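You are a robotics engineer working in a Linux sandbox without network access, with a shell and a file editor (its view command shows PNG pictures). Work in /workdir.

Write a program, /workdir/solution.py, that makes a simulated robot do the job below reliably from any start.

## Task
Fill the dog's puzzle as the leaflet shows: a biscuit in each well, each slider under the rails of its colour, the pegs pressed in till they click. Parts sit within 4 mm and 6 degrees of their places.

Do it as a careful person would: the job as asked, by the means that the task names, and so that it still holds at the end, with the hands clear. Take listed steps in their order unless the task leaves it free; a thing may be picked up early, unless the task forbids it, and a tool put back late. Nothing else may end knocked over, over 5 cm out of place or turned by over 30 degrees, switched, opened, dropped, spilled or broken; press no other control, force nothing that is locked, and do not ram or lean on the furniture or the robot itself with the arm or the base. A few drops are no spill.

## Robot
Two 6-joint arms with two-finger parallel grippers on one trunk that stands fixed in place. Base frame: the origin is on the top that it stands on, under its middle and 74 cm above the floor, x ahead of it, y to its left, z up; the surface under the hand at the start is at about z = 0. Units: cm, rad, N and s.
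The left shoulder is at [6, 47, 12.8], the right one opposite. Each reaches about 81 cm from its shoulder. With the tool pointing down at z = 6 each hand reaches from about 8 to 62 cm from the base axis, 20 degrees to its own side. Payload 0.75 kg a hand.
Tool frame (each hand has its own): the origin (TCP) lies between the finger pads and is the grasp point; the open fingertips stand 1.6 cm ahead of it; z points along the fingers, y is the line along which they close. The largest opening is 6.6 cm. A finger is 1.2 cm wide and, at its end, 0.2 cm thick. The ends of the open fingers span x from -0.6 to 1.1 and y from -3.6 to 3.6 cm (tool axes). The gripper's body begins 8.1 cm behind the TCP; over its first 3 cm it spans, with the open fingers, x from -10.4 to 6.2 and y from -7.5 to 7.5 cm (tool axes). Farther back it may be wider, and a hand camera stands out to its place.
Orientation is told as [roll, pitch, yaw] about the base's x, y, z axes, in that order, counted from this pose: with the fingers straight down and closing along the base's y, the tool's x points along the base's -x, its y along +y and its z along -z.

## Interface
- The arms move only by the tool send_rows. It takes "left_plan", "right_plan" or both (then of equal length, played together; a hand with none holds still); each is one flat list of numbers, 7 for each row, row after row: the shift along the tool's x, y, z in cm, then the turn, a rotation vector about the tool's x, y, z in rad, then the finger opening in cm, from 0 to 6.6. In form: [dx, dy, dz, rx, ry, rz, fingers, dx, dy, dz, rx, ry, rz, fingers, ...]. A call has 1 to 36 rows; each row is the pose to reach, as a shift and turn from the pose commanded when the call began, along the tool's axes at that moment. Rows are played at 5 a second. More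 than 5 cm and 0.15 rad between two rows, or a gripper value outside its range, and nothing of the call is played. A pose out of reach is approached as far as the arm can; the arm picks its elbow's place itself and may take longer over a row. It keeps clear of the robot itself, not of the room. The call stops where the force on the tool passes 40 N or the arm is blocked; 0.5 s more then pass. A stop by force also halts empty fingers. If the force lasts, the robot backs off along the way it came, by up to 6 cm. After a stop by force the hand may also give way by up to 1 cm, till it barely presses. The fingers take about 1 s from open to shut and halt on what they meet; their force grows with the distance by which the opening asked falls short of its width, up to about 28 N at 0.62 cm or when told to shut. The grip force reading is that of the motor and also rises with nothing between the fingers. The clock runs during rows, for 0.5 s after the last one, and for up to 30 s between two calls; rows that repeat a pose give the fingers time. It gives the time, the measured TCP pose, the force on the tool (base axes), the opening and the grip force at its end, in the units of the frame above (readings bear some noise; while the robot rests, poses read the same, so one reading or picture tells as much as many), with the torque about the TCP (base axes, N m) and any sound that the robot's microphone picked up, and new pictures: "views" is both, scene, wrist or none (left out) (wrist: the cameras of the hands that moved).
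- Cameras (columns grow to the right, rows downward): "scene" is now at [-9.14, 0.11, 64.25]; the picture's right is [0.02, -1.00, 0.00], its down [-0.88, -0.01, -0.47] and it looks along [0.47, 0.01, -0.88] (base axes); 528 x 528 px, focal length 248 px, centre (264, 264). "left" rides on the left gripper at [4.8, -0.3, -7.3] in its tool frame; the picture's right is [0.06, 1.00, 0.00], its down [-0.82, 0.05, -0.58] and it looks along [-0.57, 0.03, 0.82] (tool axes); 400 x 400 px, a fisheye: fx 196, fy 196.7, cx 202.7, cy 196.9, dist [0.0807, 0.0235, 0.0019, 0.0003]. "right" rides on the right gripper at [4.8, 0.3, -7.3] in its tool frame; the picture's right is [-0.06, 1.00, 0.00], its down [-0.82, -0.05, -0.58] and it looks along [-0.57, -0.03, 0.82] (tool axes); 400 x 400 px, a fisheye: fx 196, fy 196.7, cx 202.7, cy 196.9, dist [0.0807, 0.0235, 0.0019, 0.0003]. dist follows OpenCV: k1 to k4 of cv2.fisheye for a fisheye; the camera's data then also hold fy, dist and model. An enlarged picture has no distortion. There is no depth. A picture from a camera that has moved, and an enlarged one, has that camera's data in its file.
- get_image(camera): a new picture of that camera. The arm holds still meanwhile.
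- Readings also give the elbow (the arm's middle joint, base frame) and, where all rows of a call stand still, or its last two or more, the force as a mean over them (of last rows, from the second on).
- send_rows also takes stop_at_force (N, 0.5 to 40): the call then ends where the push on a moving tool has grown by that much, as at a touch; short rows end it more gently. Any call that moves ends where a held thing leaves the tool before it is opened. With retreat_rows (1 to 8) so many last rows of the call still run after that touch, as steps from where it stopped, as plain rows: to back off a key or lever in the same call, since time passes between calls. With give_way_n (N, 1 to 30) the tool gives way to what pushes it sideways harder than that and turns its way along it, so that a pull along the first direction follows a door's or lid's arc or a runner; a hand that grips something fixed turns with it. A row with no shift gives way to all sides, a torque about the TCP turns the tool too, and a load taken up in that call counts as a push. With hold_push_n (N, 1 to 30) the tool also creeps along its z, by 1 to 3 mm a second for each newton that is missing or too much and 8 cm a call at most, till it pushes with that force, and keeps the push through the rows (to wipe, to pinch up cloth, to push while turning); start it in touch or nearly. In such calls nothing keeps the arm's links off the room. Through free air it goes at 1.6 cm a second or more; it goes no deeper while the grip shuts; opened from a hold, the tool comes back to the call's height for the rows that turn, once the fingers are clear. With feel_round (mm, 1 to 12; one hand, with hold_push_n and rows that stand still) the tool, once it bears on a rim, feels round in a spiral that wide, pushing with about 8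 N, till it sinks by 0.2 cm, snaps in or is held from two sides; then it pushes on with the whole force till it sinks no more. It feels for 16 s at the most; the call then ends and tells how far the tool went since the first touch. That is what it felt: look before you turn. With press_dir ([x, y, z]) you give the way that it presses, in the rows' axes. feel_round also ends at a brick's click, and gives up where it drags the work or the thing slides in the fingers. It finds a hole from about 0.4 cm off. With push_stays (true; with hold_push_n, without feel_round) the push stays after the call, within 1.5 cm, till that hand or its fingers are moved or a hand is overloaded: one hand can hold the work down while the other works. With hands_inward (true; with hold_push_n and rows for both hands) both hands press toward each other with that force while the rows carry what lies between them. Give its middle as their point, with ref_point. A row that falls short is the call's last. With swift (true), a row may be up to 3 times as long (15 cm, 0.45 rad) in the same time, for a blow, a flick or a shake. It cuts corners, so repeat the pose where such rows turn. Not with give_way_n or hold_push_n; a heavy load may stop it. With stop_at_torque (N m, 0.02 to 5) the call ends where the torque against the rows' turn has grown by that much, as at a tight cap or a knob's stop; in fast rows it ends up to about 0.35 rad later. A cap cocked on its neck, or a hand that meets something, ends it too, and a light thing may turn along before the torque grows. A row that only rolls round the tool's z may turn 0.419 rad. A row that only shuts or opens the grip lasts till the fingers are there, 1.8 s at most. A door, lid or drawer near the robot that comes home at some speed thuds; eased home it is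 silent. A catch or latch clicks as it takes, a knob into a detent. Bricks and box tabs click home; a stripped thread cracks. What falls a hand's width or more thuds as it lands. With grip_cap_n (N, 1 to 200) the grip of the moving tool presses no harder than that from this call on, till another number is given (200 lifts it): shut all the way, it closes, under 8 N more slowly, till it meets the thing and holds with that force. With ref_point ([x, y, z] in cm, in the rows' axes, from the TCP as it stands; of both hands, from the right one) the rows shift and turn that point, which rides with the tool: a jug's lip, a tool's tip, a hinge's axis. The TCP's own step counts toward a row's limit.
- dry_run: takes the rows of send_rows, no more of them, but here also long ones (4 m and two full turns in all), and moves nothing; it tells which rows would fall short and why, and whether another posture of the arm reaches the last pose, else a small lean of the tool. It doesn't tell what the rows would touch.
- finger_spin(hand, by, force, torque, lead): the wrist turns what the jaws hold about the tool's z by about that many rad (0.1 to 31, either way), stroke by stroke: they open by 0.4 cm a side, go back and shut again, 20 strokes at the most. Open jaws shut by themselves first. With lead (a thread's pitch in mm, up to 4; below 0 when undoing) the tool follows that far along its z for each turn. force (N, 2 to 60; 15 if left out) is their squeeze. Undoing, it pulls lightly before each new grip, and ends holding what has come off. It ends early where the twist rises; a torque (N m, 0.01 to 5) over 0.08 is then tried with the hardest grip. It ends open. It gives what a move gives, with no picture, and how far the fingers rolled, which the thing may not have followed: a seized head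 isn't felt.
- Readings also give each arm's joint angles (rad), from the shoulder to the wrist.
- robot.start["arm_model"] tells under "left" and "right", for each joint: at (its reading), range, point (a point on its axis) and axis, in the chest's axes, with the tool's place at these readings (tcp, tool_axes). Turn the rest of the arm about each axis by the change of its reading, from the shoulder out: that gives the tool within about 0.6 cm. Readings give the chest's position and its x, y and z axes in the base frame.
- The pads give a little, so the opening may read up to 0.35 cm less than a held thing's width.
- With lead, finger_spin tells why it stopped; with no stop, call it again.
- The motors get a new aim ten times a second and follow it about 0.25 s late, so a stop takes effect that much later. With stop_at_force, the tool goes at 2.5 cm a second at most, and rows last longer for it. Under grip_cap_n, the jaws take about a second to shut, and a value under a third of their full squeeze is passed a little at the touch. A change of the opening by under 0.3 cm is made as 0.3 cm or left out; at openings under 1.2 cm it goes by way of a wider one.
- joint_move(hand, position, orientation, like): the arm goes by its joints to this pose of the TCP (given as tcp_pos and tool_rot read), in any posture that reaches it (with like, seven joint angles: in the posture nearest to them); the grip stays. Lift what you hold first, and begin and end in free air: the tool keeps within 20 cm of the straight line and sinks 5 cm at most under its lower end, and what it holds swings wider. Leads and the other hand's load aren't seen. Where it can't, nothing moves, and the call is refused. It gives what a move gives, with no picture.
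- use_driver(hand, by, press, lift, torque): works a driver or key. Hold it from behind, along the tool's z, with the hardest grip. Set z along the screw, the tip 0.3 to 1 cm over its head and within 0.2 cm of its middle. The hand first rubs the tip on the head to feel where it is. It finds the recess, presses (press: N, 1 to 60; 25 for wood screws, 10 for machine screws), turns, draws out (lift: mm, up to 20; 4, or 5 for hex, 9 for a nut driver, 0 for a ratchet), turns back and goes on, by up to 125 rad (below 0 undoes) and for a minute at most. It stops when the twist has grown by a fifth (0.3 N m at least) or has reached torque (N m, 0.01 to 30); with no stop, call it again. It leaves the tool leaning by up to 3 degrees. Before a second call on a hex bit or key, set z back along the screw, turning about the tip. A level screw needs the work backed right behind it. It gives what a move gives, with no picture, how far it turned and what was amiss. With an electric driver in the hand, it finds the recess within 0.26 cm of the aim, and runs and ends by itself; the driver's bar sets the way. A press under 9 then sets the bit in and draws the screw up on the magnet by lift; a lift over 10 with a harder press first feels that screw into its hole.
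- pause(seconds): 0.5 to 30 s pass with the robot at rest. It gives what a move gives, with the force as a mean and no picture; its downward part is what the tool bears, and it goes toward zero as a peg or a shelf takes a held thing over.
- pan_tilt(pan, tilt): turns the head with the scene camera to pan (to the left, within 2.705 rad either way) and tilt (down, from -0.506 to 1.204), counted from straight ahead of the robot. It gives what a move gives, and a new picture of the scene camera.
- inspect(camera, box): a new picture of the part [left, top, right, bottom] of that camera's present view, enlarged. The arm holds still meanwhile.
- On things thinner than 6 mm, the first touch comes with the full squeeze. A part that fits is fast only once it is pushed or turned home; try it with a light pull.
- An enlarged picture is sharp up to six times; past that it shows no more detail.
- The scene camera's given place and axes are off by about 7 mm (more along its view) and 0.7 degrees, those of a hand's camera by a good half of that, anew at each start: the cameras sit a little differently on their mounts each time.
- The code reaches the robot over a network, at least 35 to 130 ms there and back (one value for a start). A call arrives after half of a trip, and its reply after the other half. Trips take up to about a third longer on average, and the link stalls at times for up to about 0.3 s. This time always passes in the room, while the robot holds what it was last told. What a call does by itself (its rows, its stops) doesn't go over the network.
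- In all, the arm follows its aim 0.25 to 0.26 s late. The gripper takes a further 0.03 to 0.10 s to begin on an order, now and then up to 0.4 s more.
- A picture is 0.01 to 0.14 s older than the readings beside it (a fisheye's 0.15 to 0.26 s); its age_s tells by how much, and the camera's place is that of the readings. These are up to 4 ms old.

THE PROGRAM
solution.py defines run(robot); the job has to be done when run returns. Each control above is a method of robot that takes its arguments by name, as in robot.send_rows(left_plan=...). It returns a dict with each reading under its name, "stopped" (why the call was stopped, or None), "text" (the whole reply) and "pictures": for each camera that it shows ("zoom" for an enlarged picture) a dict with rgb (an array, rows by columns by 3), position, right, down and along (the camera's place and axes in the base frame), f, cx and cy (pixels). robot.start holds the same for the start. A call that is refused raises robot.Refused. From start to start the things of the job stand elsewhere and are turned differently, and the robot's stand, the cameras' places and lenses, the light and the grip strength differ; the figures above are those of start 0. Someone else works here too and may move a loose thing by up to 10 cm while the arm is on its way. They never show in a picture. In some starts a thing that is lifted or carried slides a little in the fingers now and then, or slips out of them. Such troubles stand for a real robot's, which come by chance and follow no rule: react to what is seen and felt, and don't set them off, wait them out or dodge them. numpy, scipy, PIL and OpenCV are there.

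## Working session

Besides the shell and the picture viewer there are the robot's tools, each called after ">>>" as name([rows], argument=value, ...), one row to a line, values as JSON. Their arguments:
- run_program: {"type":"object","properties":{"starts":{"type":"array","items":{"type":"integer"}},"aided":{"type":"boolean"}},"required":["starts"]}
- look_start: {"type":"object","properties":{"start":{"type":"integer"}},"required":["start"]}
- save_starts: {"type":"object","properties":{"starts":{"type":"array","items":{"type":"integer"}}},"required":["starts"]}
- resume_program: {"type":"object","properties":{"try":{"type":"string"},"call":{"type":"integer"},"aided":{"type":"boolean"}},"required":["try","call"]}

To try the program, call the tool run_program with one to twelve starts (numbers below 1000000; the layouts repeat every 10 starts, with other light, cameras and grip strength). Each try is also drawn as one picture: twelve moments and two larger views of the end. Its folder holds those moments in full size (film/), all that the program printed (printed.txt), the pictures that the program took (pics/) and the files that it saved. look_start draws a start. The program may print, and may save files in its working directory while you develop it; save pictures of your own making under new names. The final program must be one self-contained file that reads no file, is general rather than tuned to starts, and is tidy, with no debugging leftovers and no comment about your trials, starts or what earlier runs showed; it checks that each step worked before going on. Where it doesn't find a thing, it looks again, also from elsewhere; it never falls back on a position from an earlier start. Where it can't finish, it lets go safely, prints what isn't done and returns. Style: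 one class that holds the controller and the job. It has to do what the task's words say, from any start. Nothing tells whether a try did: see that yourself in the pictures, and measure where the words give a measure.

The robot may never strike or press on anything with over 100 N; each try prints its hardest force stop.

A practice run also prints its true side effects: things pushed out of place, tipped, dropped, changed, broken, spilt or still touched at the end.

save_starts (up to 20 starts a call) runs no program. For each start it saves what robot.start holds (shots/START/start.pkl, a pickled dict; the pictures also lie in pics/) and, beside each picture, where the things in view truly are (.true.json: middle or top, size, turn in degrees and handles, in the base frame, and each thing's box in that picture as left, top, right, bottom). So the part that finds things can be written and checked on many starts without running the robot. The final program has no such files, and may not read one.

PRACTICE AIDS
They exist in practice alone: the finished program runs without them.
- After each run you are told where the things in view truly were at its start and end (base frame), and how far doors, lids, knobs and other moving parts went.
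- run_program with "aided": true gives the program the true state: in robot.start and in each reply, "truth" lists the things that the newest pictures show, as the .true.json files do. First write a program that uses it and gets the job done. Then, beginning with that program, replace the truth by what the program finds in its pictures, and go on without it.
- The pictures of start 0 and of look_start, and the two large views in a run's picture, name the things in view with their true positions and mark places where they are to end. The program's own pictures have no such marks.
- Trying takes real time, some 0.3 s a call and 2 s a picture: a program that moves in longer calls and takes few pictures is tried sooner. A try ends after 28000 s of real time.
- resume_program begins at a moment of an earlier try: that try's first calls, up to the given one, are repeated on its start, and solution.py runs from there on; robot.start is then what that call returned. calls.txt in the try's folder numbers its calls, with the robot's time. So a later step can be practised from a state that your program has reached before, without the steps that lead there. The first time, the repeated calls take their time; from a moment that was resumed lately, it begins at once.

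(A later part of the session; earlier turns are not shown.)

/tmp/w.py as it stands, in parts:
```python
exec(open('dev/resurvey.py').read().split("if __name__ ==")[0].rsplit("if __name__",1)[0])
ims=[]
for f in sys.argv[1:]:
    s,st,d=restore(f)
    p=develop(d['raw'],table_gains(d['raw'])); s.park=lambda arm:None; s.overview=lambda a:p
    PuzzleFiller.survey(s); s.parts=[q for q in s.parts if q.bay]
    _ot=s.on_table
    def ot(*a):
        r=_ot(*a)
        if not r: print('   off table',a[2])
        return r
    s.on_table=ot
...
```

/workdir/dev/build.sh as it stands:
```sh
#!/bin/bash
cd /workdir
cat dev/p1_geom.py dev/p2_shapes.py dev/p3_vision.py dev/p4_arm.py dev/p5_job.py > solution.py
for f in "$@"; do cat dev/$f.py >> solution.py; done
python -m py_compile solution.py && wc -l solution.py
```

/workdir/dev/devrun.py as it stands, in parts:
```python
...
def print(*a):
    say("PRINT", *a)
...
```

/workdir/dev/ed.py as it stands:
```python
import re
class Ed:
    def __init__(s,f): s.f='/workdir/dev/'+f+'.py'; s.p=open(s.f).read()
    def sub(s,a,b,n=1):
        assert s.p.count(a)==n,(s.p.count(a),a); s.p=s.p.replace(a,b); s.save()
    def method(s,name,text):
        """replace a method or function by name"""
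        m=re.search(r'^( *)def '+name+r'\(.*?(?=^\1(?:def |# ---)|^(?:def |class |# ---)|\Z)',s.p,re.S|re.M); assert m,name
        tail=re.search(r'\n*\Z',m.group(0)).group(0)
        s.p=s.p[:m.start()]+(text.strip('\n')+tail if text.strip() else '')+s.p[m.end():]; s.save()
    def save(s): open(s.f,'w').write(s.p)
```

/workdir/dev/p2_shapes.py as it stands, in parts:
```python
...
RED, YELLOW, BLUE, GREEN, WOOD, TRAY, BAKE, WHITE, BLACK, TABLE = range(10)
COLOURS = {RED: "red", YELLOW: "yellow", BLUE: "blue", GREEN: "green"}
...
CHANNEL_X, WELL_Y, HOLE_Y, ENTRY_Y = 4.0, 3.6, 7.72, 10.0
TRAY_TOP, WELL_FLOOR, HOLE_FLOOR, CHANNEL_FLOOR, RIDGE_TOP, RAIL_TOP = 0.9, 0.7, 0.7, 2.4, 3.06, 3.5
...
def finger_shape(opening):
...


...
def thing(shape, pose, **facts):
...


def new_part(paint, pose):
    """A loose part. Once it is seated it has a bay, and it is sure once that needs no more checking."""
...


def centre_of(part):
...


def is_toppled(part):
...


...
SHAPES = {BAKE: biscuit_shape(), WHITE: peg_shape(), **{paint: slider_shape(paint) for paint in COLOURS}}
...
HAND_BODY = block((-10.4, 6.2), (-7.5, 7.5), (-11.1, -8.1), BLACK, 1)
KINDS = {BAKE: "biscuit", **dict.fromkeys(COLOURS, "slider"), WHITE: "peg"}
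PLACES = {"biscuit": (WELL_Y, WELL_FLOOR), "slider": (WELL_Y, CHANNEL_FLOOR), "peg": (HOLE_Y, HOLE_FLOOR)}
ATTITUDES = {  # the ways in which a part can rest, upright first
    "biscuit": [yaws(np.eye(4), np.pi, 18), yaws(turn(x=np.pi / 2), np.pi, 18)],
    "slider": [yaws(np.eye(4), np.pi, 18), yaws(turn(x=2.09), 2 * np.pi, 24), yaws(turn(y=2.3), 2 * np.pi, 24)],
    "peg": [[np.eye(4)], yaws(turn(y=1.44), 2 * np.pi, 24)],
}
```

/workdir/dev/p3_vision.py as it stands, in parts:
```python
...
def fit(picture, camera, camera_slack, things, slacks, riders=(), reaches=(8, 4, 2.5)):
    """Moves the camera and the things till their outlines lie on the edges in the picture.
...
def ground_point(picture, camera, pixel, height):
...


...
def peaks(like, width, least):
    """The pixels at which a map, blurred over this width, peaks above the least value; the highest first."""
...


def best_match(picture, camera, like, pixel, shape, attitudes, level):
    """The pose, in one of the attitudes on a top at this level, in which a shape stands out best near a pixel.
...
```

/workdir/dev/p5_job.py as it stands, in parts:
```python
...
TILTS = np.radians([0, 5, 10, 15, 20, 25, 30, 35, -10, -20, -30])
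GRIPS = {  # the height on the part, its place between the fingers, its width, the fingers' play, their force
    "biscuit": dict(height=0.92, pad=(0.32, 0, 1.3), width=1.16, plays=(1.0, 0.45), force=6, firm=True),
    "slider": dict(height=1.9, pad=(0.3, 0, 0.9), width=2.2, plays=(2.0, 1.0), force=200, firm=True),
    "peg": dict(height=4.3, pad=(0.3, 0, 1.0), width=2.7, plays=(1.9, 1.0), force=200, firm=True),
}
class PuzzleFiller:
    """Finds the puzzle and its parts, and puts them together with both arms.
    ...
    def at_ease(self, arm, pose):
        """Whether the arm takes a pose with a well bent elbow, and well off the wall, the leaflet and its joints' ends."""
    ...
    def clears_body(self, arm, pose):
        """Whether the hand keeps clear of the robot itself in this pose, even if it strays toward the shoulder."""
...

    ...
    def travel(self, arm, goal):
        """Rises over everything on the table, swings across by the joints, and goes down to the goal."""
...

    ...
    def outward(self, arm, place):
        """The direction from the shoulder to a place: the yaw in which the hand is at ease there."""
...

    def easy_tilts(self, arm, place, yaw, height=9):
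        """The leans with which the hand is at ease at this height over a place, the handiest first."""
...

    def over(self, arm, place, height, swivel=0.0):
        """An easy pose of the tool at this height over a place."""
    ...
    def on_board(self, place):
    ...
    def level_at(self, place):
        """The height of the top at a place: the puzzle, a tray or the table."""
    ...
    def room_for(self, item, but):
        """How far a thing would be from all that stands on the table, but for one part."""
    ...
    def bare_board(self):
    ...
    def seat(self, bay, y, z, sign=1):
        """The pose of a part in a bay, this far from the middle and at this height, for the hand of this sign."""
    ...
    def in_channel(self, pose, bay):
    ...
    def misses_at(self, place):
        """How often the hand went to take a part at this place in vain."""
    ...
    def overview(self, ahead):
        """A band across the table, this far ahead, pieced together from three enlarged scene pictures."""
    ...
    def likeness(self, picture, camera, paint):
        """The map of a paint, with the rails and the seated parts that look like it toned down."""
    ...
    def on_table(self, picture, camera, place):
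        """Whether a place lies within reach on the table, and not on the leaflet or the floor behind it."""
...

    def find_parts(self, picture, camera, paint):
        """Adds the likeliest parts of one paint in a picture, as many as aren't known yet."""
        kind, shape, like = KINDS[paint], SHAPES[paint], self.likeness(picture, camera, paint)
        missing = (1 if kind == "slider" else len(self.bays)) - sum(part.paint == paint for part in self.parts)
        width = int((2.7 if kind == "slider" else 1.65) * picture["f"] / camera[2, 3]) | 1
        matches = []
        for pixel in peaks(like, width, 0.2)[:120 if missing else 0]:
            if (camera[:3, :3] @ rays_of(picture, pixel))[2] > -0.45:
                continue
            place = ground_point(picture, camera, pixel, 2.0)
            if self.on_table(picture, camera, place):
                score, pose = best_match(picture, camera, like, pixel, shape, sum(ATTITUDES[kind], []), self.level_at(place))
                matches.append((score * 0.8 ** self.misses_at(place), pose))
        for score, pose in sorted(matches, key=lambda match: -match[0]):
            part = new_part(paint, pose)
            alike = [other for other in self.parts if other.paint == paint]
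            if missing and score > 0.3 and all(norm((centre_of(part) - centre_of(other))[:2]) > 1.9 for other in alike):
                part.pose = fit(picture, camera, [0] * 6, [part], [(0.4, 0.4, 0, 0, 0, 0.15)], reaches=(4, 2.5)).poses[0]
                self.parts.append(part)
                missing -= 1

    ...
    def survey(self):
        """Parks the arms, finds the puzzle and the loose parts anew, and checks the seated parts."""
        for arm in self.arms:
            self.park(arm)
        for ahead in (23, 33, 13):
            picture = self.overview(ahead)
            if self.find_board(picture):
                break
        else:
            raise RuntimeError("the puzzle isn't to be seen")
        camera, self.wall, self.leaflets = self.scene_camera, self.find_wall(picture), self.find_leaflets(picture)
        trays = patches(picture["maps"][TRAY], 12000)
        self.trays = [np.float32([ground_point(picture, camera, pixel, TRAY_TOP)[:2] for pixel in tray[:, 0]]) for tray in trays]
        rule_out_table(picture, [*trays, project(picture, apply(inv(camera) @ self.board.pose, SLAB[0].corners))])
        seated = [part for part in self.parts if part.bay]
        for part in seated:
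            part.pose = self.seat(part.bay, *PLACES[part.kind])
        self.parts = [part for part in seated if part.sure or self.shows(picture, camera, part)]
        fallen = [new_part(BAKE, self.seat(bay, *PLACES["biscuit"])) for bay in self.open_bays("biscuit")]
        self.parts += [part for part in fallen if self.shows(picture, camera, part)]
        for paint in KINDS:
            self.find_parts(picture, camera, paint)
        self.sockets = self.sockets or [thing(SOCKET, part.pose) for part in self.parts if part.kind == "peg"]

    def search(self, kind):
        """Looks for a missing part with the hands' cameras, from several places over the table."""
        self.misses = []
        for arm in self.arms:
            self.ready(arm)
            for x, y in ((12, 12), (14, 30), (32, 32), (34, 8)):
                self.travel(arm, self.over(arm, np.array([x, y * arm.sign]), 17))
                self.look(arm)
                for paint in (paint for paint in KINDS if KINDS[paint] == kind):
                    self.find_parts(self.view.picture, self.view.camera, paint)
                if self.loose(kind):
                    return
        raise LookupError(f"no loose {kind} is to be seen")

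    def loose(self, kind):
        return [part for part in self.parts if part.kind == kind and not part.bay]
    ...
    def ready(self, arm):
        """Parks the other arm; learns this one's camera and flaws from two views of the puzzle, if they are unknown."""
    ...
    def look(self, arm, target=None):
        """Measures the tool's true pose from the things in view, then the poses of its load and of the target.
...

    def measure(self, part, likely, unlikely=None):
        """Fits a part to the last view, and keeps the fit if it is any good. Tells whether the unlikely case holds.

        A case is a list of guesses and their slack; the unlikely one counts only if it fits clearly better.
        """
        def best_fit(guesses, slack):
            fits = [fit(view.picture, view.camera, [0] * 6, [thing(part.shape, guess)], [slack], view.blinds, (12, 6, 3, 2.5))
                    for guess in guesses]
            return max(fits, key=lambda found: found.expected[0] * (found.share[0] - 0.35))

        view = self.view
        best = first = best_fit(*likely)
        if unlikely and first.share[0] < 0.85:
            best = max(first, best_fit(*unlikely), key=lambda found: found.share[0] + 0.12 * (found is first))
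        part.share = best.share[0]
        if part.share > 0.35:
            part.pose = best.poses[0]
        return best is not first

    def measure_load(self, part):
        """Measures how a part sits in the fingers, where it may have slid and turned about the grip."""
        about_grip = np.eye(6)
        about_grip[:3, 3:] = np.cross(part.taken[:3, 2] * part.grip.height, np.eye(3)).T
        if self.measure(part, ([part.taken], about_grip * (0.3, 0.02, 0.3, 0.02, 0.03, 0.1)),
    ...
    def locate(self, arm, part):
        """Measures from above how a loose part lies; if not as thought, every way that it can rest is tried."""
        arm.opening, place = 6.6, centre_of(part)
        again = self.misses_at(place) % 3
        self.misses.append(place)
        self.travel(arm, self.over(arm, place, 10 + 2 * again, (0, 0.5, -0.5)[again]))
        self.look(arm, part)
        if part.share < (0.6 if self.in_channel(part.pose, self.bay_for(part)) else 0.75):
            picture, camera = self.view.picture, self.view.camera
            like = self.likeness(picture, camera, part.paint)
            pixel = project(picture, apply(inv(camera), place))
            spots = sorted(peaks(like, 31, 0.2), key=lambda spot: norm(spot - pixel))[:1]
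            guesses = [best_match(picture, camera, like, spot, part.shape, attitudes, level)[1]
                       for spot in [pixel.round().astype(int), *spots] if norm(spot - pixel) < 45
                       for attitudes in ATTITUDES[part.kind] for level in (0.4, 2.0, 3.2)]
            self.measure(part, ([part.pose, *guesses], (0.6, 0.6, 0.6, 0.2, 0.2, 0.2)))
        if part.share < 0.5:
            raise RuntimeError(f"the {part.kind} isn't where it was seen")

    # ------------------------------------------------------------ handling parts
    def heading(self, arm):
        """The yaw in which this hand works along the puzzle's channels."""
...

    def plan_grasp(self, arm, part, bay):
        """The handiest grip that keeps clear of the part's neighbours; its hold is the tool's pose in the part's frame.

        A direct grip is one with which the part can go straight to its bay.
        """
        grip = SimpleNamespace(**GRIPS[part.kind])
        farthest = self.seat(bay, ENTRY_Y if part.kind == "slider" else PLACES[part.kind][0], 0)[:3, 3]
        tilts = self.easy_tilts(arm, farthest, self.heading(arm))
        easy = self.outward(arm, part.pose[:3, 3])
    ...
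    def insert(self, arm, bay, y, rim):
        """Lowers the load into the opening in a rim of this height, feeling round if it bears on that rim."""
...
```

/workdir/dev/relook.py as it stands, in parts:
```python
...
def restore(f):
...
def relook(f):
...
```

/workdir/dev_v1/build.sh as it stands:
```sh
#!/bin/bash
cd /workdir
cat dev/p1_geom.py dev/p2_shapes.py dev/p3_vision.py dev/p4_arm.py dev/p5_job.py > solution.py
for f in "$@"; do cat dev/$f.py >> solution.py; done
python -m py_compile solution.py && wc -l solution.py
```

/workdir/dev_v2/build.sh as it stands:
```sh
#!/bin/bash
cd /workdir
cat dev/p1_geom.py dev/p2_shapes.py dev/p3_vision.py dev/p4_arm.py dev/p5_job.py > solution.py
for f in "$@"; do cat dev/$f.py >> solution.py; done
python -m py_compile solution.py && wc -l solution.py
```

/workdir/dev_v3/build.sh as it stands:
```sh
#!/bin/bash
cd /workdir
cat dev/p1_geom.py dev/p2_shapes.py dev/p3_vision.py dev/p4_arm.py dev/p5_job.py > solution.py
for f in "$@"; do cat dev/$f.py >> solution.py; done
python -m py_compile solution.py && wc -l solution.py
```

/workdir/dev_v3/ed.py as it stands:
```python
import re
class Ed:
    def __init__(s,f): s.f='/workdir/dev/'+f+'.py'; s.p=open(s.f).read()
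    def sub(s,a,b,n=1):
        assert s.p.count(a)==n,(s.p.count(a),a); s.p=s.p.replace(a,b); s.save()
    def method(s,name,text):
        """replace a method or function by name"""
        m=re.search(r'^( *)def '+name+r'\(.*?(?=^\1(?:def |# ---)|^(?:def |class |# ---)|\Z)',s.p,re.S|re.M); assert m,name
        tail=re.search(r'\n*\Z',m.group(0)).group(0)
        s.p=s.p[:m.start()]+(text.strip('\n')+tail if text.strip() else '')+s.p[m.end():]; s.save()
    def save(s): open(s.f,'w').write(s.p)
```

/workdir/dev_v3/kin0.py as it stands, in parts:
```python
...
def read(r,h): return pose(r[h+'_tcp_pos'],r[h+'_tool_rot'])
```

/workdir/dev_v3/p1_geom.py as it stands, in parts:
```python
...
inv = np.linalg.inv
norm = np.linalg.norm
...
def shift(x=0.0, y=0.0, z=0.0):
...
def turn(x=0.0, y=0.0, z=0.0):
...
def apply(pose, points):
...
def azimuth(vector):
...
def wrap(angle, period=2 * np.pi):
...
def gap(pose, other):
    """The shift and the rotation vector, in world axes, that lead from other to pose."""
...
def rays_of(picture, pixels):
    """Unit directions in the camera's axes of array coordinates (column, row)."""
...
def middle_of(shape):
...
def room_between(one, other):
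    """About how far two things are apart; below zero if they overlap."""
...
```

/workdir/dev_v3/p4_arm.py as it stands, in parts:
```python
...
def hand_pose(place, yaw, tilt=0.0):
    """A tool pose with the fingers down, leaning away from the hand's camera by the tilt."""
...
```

View /tmp/m.png

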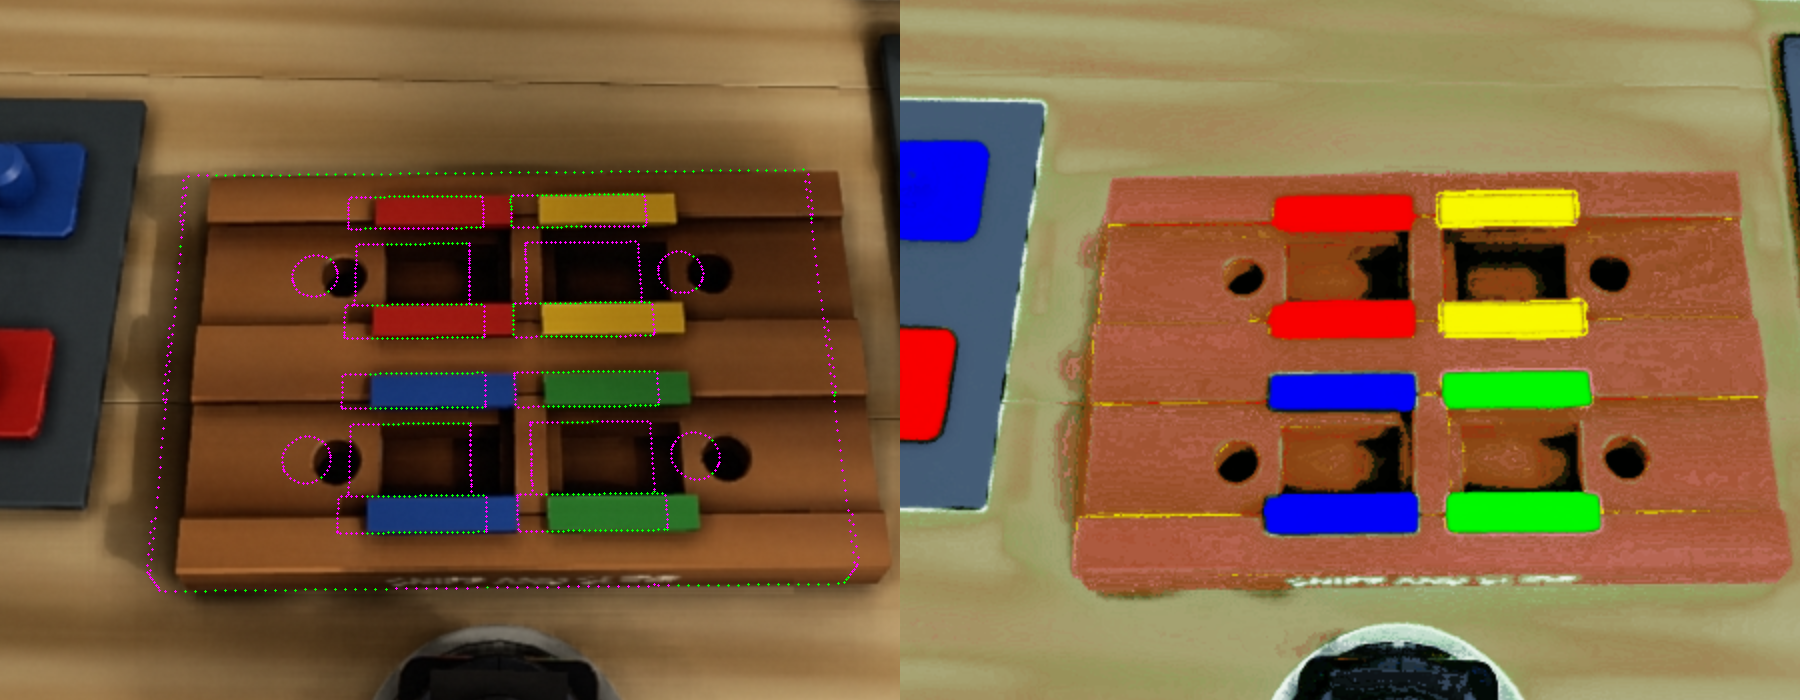

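```bash
cd /workdir; python /tmp/w.py runs/021_start43/view025.pkl; python - <<'E'
exec(open('dev/relook.py').read().split("if __name__")[0])
for f in sorted(glob.glob('runs/021*/view001.pkl')):
    s,st,d=restore(f); p=d['raw']
    print(f[9:16],[ground_point(p,s.scene_camera,np.array(u),0)[:2].round(0) for u in ((792,527),(792,0),(0,264),(1583,264))],round(p['f']/3))
E
```

```text
   off table [ 42.78 -27.74   2.  ]
runs/021_start43/view025.pkl []
start30 [array([-1., -0.]), array([61., -1.]), array([24., 80.]), array([ 22., -81.])] 236
start31 [array([-1.,  0.]), array([57.,  0.]), array([23., 76.]), array([ 24., -76.])] 249
start32 [array([-1., -0.]), array([55., -0.]), array([24., 74.]), array([ 23., -74.])] 254
start33 [array([-5.,  0.]), array([63.,  3.]), array([20., 89.]), array([ 27., -86.])] 214
start34 [array([-2., -1.]), array([70., -4.]), array([27., 90.]), array([ 19., -93.])] 203
start35 [array([-1.,  1.]), array([62.,  3.]), array([20., 82.]), array([ 26., -79.])] 233
start36 [array([-1.,  0.]), array([56.,  0.]), array([23., 75.]), array([ 24., -75.])] 251
start37 [array([-2.,  0.]), array([59.,  2.]), array([22., 80.]), array([ 25., -78.])] 239
start38 [array([-3., -0.]), array([62., -2.]), array([26., 82.]), array([ 21., -84.])] 228
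start39 [array([-0., -2.]), array([ 53., -10.]), array([32., 64.]), array([ 13., -75.])] 268
start43 [array([1., 0.]), array([56.,  2.]), array([21., 72.]), array([ 25., -70.])] 267
start47 [array([-1., -0.]), array([68., -2.]), array([26., 88.]), array([ 21., -90.])] 210
```

View /tmp/m.png

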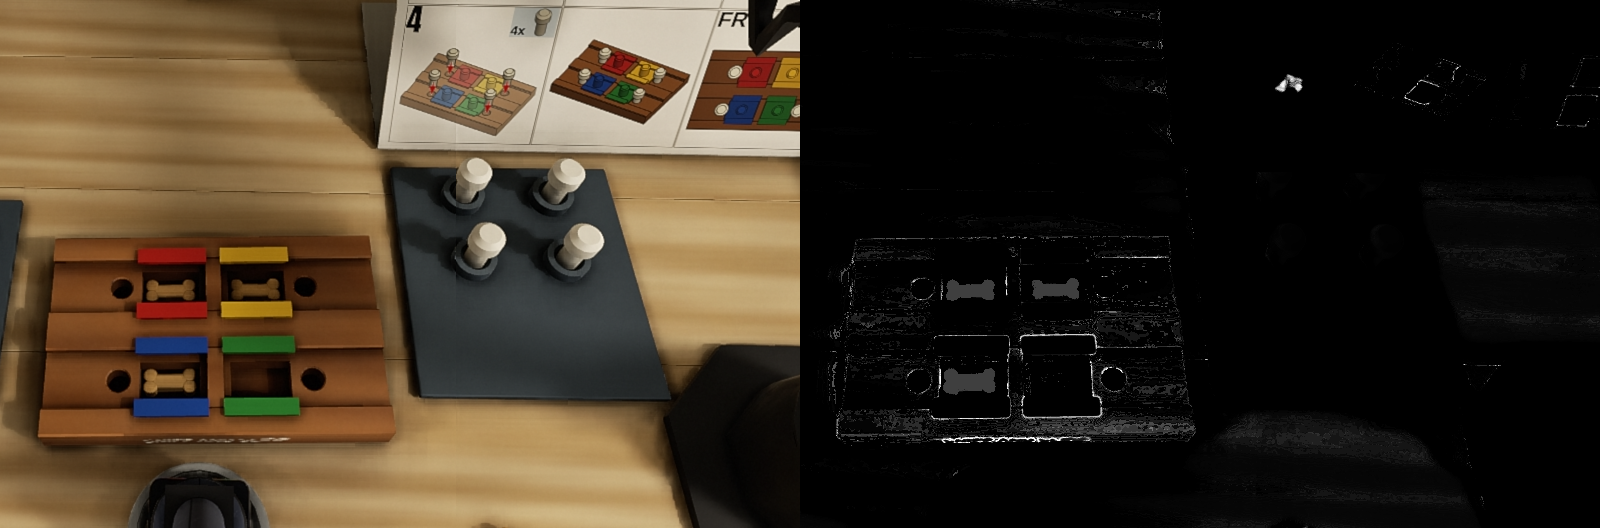

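```bash
cd /workdir; cat > /tmp/e.py <<'E'
import sys; sys.path.insert(0,'/workdir/dev')
from ed import Ed
e=Ed('p5_job')
e.method('find_parts','''
    def missing(self, paint):
        return (1 if paint in COLOURS else len(self.bays)) - sum(part.paint == paint for part in self.parts)

    def find_parts(self, picture, camera, paint, least=0.33):
        """Adds the likeliest parts of one paint in a picture, as many as are missing, if they stand out well enough."""
        kind, shape, like = KINDS[paint], SHAPES[paint], self.likeness(picture, camera, paint)
        width = int((2.7 if kind == "slider" else 1.65) * picture["f"] / camera[2, 3]) | 1
        matches = []
        for pixel in peaks(like, width, 0.2)[:120 if self.missing(paint) else 0]:
            if (camera[:3, :3] @ rays_of(picture, pixel))[2] > -0.45:
                continue
            place = ground_point(picture, camera, pixel, 2.0)
            if self.on_table(picture, camera, place):
                score, pose = best_match(picture, camera, like, pixel, shape, sum(ATTITUDES[kind], []), self.level_at(place))
                matches.append((score * 0.8 ** self.misses_at(place), pose))
        for score, pose in sorted(matches, key=lambda match: -match[0]):
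            part = new_part(paint, pose)
            apart = all(norm((centre_of(part) - centre_of(other))[:2]) > 1.9 for other in self.parts if other.paint == paint)
            if self.missing(paint) and score > least and apart:
                part.pose = fit(picture, camera, [0] * 6, [part], [(0.4, 0.4, 0, 0, 0, 0.15)], reaches=(4, 2.5)).poses[0]
                self.parts.append(part)
''')
e.sub('''        for paint in KINDS:
            self.find_parts(picture, camera, paint)
''','''        for ahead in (None, 5, 40):
            if ahead and any(map(self.missing, KINDS)):
                picture = self.overview(ahead)
            for paint in filter(self.missing, KINDS):
                self.find_parts(picture, camera, paint)
''')
e.sub('''peaks(like, width, 0.2)[:120 if self.missing(paint) else 0]''','''peaks(like, width, 0.2)[:120]''')
e.method('search','''
    def search(self, kind):
        """Looks for a missing part with the hands' cameras, from several places over the table."""
        for arm in self.arms:
            self.ready(arm)
            for x, y in ((2, 24), (14, 12), (16, 30), (30, 30), (32, 8)):
                self.travel(arm, self.over(arm, np.array([x, y * arm.sign]), 17))
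                self.look(arm)
                for paint in (paint for paint in KINDS if KINDS[paint] == kind and self.missing(paint)):
                    self.find_parts(self.view.picture, self.view.camera, paint, least=0.42)
                if self.loose(kind):
                    return
        self.misses = []
        raise LookupError(f"no loose {kind} is to be seen")
''')
e.sub('''        if part.share < 0.5:
            raise RuntimeError(f"the {part.kind} isn't where it was seen")
''','''        if part.share < (0.5 if self.on_board(place) else 0.4):
            raise RuntimeError(f"the {part.kind} isn't where it was seen")
''')
e.method('measure','''
    def measure(self, part, likely, unlikely=None):
        """Fits a part to the last view, and keeps the fit if it is any good. Tells whether the unlikely case holds.

        A case is a list of guesses and their slack; the unlikely one counts only if it fits clearly better.
        """
        def best_fit(guesses, slack):
            fits = [fit(view.picture, view.camera, [0] * 6, [thing(part.shape, guess)], [slack], view.blinds, (12, 6, 3, 2.5))
                    for guess in guesses]
            for found in fits if solid_board else []:
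                found.share *= room_between(thing(part.shape, found.poses[0]), solid_board) > -0.45
            return max(fits, key=lambda found: found.expected[0] * (found.share[0] - 0.35))

        view = self.view
        solid_board = part.kind != "peg" and all(arm.load is not part for arm in self.arms) and self.bare_board()
        best = first = best_fit(*likely)
        if unlikely and first.share[0] < 0.85:
            best = max(first, best_fit(*unlikely), key=lambda found: found.share[0] + 0.12 * (found is first))
        part.share = best.share[0]
        if part.share > 0.35:
            part.pose = best.poses[0]
        return best is not first
''')
E
python /tmp/e.py; for k in 036 043 050; do ls runs/021_start43/look0{3,4,5}?b.jpg; break; done; grep -n "identify biscuit 0.[5-9]" runs/021_start43/log.txt | head -3 | cut -c1-60; grep -B1 "identify biscuit 0.[5-9]" runs/021_start43/log.txt | grep -o "^look [0-9]*"
```

```text
runs/021_start43/look032b.jpg
runs/021_start43/look039b.jpg
runs/021_start43/look046b.jpg
runs/021_start43/look053b.jpg
108:  identify biscuit 0.54 at [ 2.28 -2.42  2.13] yaw 69.2 
128:  identify biscuit 0.77 at [ 2.94 -2.61  0.59] yaw -50.2
161:  identify biscuit 0.83 at [ 2.91 -1.61  0.43] yaw 63.8 
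look 32
look 39
look 46
look 53
look 60
look 67
look 74
look 81
look 88
look 95
look 102
```

```bash
cd /workdir; cat > /tmp/e.py <<'E'
import sys; sys.path.insert(0,'/workdir/dev')
from ed import Ed
e=Ed('p5_job')
e.sub('''            for found in fits if solid_board else []:
                found.share *= room_between(thing(part.shape, found.poses[0]), solid_board) > -0.45
''','''            for found in fits:
                if free and part.kind != "peg" and room_between(thing(part.shape, found.poses[0]), self.bare_board()) < -0.45:
                    found.share[0] = 0  # it can't lie inside the wood
''')
e.sub('''        view = self.view
        solid_board = part.kind != "peg" and all(arm.load is not part for arm in self.arms) and self.bare_board()
''','''        view, free = self.view, all(arm.load is not part for arm in self.arms)
''')
e.method('plan_grasp','''
    def ways_to_take(self, arm, part, bay):
        """The hand's yaws, tilts and skews on a part, each with whether it can then go straight to its bay, and its bother."""
        if is_toppled(part) and part.kind != "biscuit":
            return [(azimuth(part.pose[:3, 2]), tilt, 0, False, 2 * abs(tilt + 0.35)) for tilt in (-0.35, -0.25, -0.45)]
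        farthest = self.seat(bay, ENTRY_Y if part.kind == "slider" else PLACES[part.kind][0], 0)[:3, 3]
        easy = self.easy_tilts(arm, farthest, self.heading(arm))
        headings, skews = azimuth(part.pose[:3, 0]) + np.array([0, np.pi]), (0, 0.2, -0.2, 0.4, -0.4, 0.6, -0.6)
        if part.kind == "peg":
            headings, skews = self.outward(arm, part.pose[:3, 3]) + np.array([0, 0.5, -0.5, 1, -1, 1.57]), [0]
        sliding = part.kind == "slider" and self.in_channel(part.pose, bay)
        ways = []
        for yaw, tilt, skew in product(headings, {*easy, *TILTS[[0, 4, 9]]}, skews):
            direct = tilt in easy and not is_toppled(part) and (skew == 0 or part.kind == "biscuit")  # the fingers square a biscuit
            if direct or not sliding:
                ways.append((yaw, tilt, skew, direct, 2 * abs(skew) + (2 * abs(tilt - easy[0]) if direct else 2 + abs(tilt))))
        return ways

    def plan_grasp(self, arm, part, bay):
        """The handiest grip that keeps clear of the part's neighbours; its hold is the tool's pose in the part's frame."""
        grip = SimpleNamespace(**GRIPS[part.kind])
        if is_toppled(part) and part.kind == "slider":
            grip.height, grip.width = 0.3, 5.96 if abs(part.pose[2, 0]) < abs(part.pose[2, 1]) else 4.58
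        point = apply(part.pose, (0, 0, grip.height))
        if self.on_board(point) and point[2] < CHANNEL_FLOOR:  # in a well, where it may lie askew on the rim
            point[2] = max(point[2], WELL_FLOOR + 1.15) + 0.6 * (self.misses_at(point) % 2 == 0)
        options = []
        for (yaw, tilt, skew, direct, bother), roll in product(self.ways_to_take(arm, part, bay), (0, 0.17, -0.17, 0.35, -0.35)):
            tool = hand_pose(point, yaw + skew, tilt) @ turn(x=roll) @ shift(*-np.array(grip.pad))
            bother += 0.3 * abs(wrap(yaw - self.outward(arm, point))) + 7 * abs(roll)
            bother += 0.4 * sum(norm(gap(tool, tried) * [1, 1, 1, 7, 7, 7]) < 0.8 for tried in self.grasps)
            options.append((bother, tool, skew, direct))
        least = np.inf
        for bother, tool, skew, direct in sorted(options, key=lambda option: option[0]):
            if bother < least and self.at_ease(arm, tool) and self.at_ease(arm, shift(z=6) @ tool) and self.clears_body(arm, tool):
                for play in grip.plays:
                    opening = min(grip.width + play + 3 * abs(skew), 6.6)
                    room = self.room_for(thing(finger_shape(opening) + [HAND_BODY], tool), part)
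                    cost = bother + 0.2 * (play < grip.plays[0]) + 8 * max(0.0, 0.25 - room)
                    if cost < least:
                        least, grip.hold, grip.opening, grip.direct = cost, inv(part.pose) @ tool, opening, direct
        if least == np.inf:
            raise RuntimeError(f"the {arm.side} arm can't take the {part.kind} as it lies")
        return grip
''')
E
python /tmp/e.py; python - <<'E'
import pickle,collections
c=pickle.load(open('/workdir/runs/021_start33/calls.pkl','rb'))
print(collections.Counter(n for n,k,r in c))
d=[(i,r) for i,(n,k,r) in enumerate(c) if n=='dry_run']
print([i for i,r in d if "robot's body" not in r['text']])
print(d[20][1]['text'])
E
```

```text
Counter({'send_rows': 245, 'dry_run': 156, 'get_image': 84, 'inspect': 15, 'joint_move': 7})
[16, 34, 54, 64, 218, 227, 228, 229, 230, 231, 232, 233, 242, 278, 306, 332, 364, 397, 425, 451, 475]
right hand would fall short: row 1, 2 (row 1: the arm would meet the robot's body; short by 0.3 cm and 0.209 rad; no clear posture reaches the last pose from here)
```

```bash
cd /workdir; cat > /tmp/e.py <<'E'
import sys; sys.path.insert(0,'/workdir/dev')
from ed import Ed
e=Ed('p5_job')
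e.sub('''            if bother < least and self.at_ease(arm, tool) and self.at_ease(arm, shift(z=6) @ tool) and self.clears_body(arm, tool):
                for play in grip.plays:
                    opening = min(grip.width + play + 3 * abs(skew), 6.6)
                    room = self.room_for(thing(finger_shape(opening) + [HAND_BODY], tool), part)
                    cost = bother + 0.2 * (play < grip.plays[0]) + 8 * max(0.0, 0.25 - room)
                    if cost < least:
                        least, grip.hold, grip.opening, grip.direct = cost, inv(part.pose) @ tool, opening, direct
''','''            if bother < least and self.at_ease(arm, tool) and self.at_ease(arm, shift(z=6) @ tool):
                openings = np.minimum(grip.width + np.array(grip.plays) + 3 * abs(skew), 6.6)
                rooms = np.array([self.room_for(thing(finger_shape(opening) + [HAND_BODY], tool), part) for opening in openings])
                costs = bother + np.array([0, 0.2]) + 8 * np.maximum(0.25 - rooms, 0)
                if costs.min() < least and self.clears_body(arm, tool):
                    least, grip.opening = costs.min(), openings[costs.argmin()]
                    grip.hold, grip.direct = inv(part.pose) @ tool, direct
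''')
E
python /tmp/e.py; dev/build.sh devrun; rm -rf runs/00[2-9]* runs/01[0-7]*; cat > /tmp/w.py <<'E'
exec(open('dev/resurvey.py').read().split("if __name__ ==")[0].rsplit("if __name__",1)[0])
# false candidates in hand views
for f in sorted(glob.glob('runs/021_start38/look01[5-9].pkl')+glob.glob('runs/021_start43/look0[23]?.pkl')+glob.glob('runs/020_start0/look02?.pkl')):
    s,st,d=restore(f)
    if st['target'] is not None or st['arm'].load: continue
    PuzzleFiller.look(s,st['arm']); out=''
    for paint in (BAKE,WHITE,RED,YELLOW):
        s.parts=[q for q in s.parts if q.bay]; SC.clear(); s.find_parts(s.view.picture,s.view.camera,paint)
        for a,b in sorted(SC,key=lambda m:-m[0])[:6]:
            T=[t for t in d['truth'] if KINDS[paint] in t['name'] and 'board' not in t['name'] and (paint not in COLOURS or COLOURS[paint] in t['name'])]
            ok=any(norm(np.array(t['centre'][:2])-apply(b,middle_of(SHAPES[paint]))[:2])<2.5 for t in T)
            if a>.28: out+=f" {KINDS[paint][0]}{a:.2f}"+('' if ok else f"!{b[:2,3].round()}")
    print(f[5:-4],out)
E
python /tmp/w.py
```

```text
1592 solution.py
020_start0/look022  p0.38![5. 4.] p0.28![  9. -18.] s0.69
020_start0/look023 
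020_start0/look024  p0.46![2. 5.] s0.88
020_start0/look025  s0.85 s0.84
020_start0/look026  s0.71 s0.77
020_start0/look027  p0.56 p0.39![ 43. -19.] p0.32![ 12. -22.]
020_start0/look028  p0.72 p0.40 p0.36![ 3. -0.] s0.61
020_start0/look029  p0.79 p0.45![-1. -6.]
021_start38/look015  p0.33![3. 4.]
021_start38/look016  p0.31![0. 5.] p0.30![ 1. 11.] p0.29![-5. 20.] p0.28![-5. 22.] s0.80
021_start38/look017  p0.34![ 2. 26.] p0.32![ 9. 11.] s0.83 s0.81
021_start38/look018  s0.72 s0.52
021_start38/look019  p0.35![ 12. -21.] p0.32![ 35. -27.]
021_start43/look026  s0.68
021_start43/look027  p0.33![3. 5.]
021_start43/look028  p0.41![  1. -13.] p0.29![1. 6.] p0.29![6. 1.] s0.75
021_start43/look029  s0.83 s0.86
021_start43/look030  s0.72
021_start43/look031  p0.53![ 23. -25.]
021_start43/look035  s0.76
021_start43/look036  s0.85 s0.86
021_start43/look037  s0.74 s0.33
021_start43/look038  p0.51![ 23. -25.] p0.42![ 12. -19.]
```

```bash
cd /workdir; cat > /tmp/e.py <<'E'
import sys; sys.path.insert(0,'/workdir/dev')
from ed import Ed
e=Ed('p5_job')
e.sub('''        return -6 < place[0] < 52 and abs(place[1]) < 52 and bare > 0.35 and shares[WHITE] < 0.35 and clear
''','''        within = -8 < place[0] < 52 and abs(place[1]) < 52 and norm(place[:2]) > 7.5
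        return within and clear and bare > 0.35 and shares[WHITE] < 0.35
''')
e.sub('''and not on the leaflet or the floor behind it."""''','''and not on the trunk, the leaflet or the floor."""''')
E
python /tmp/e.py; dev/build.sh devrun; cp -r dev dev_v4
```

```text
1593 solution.py
```

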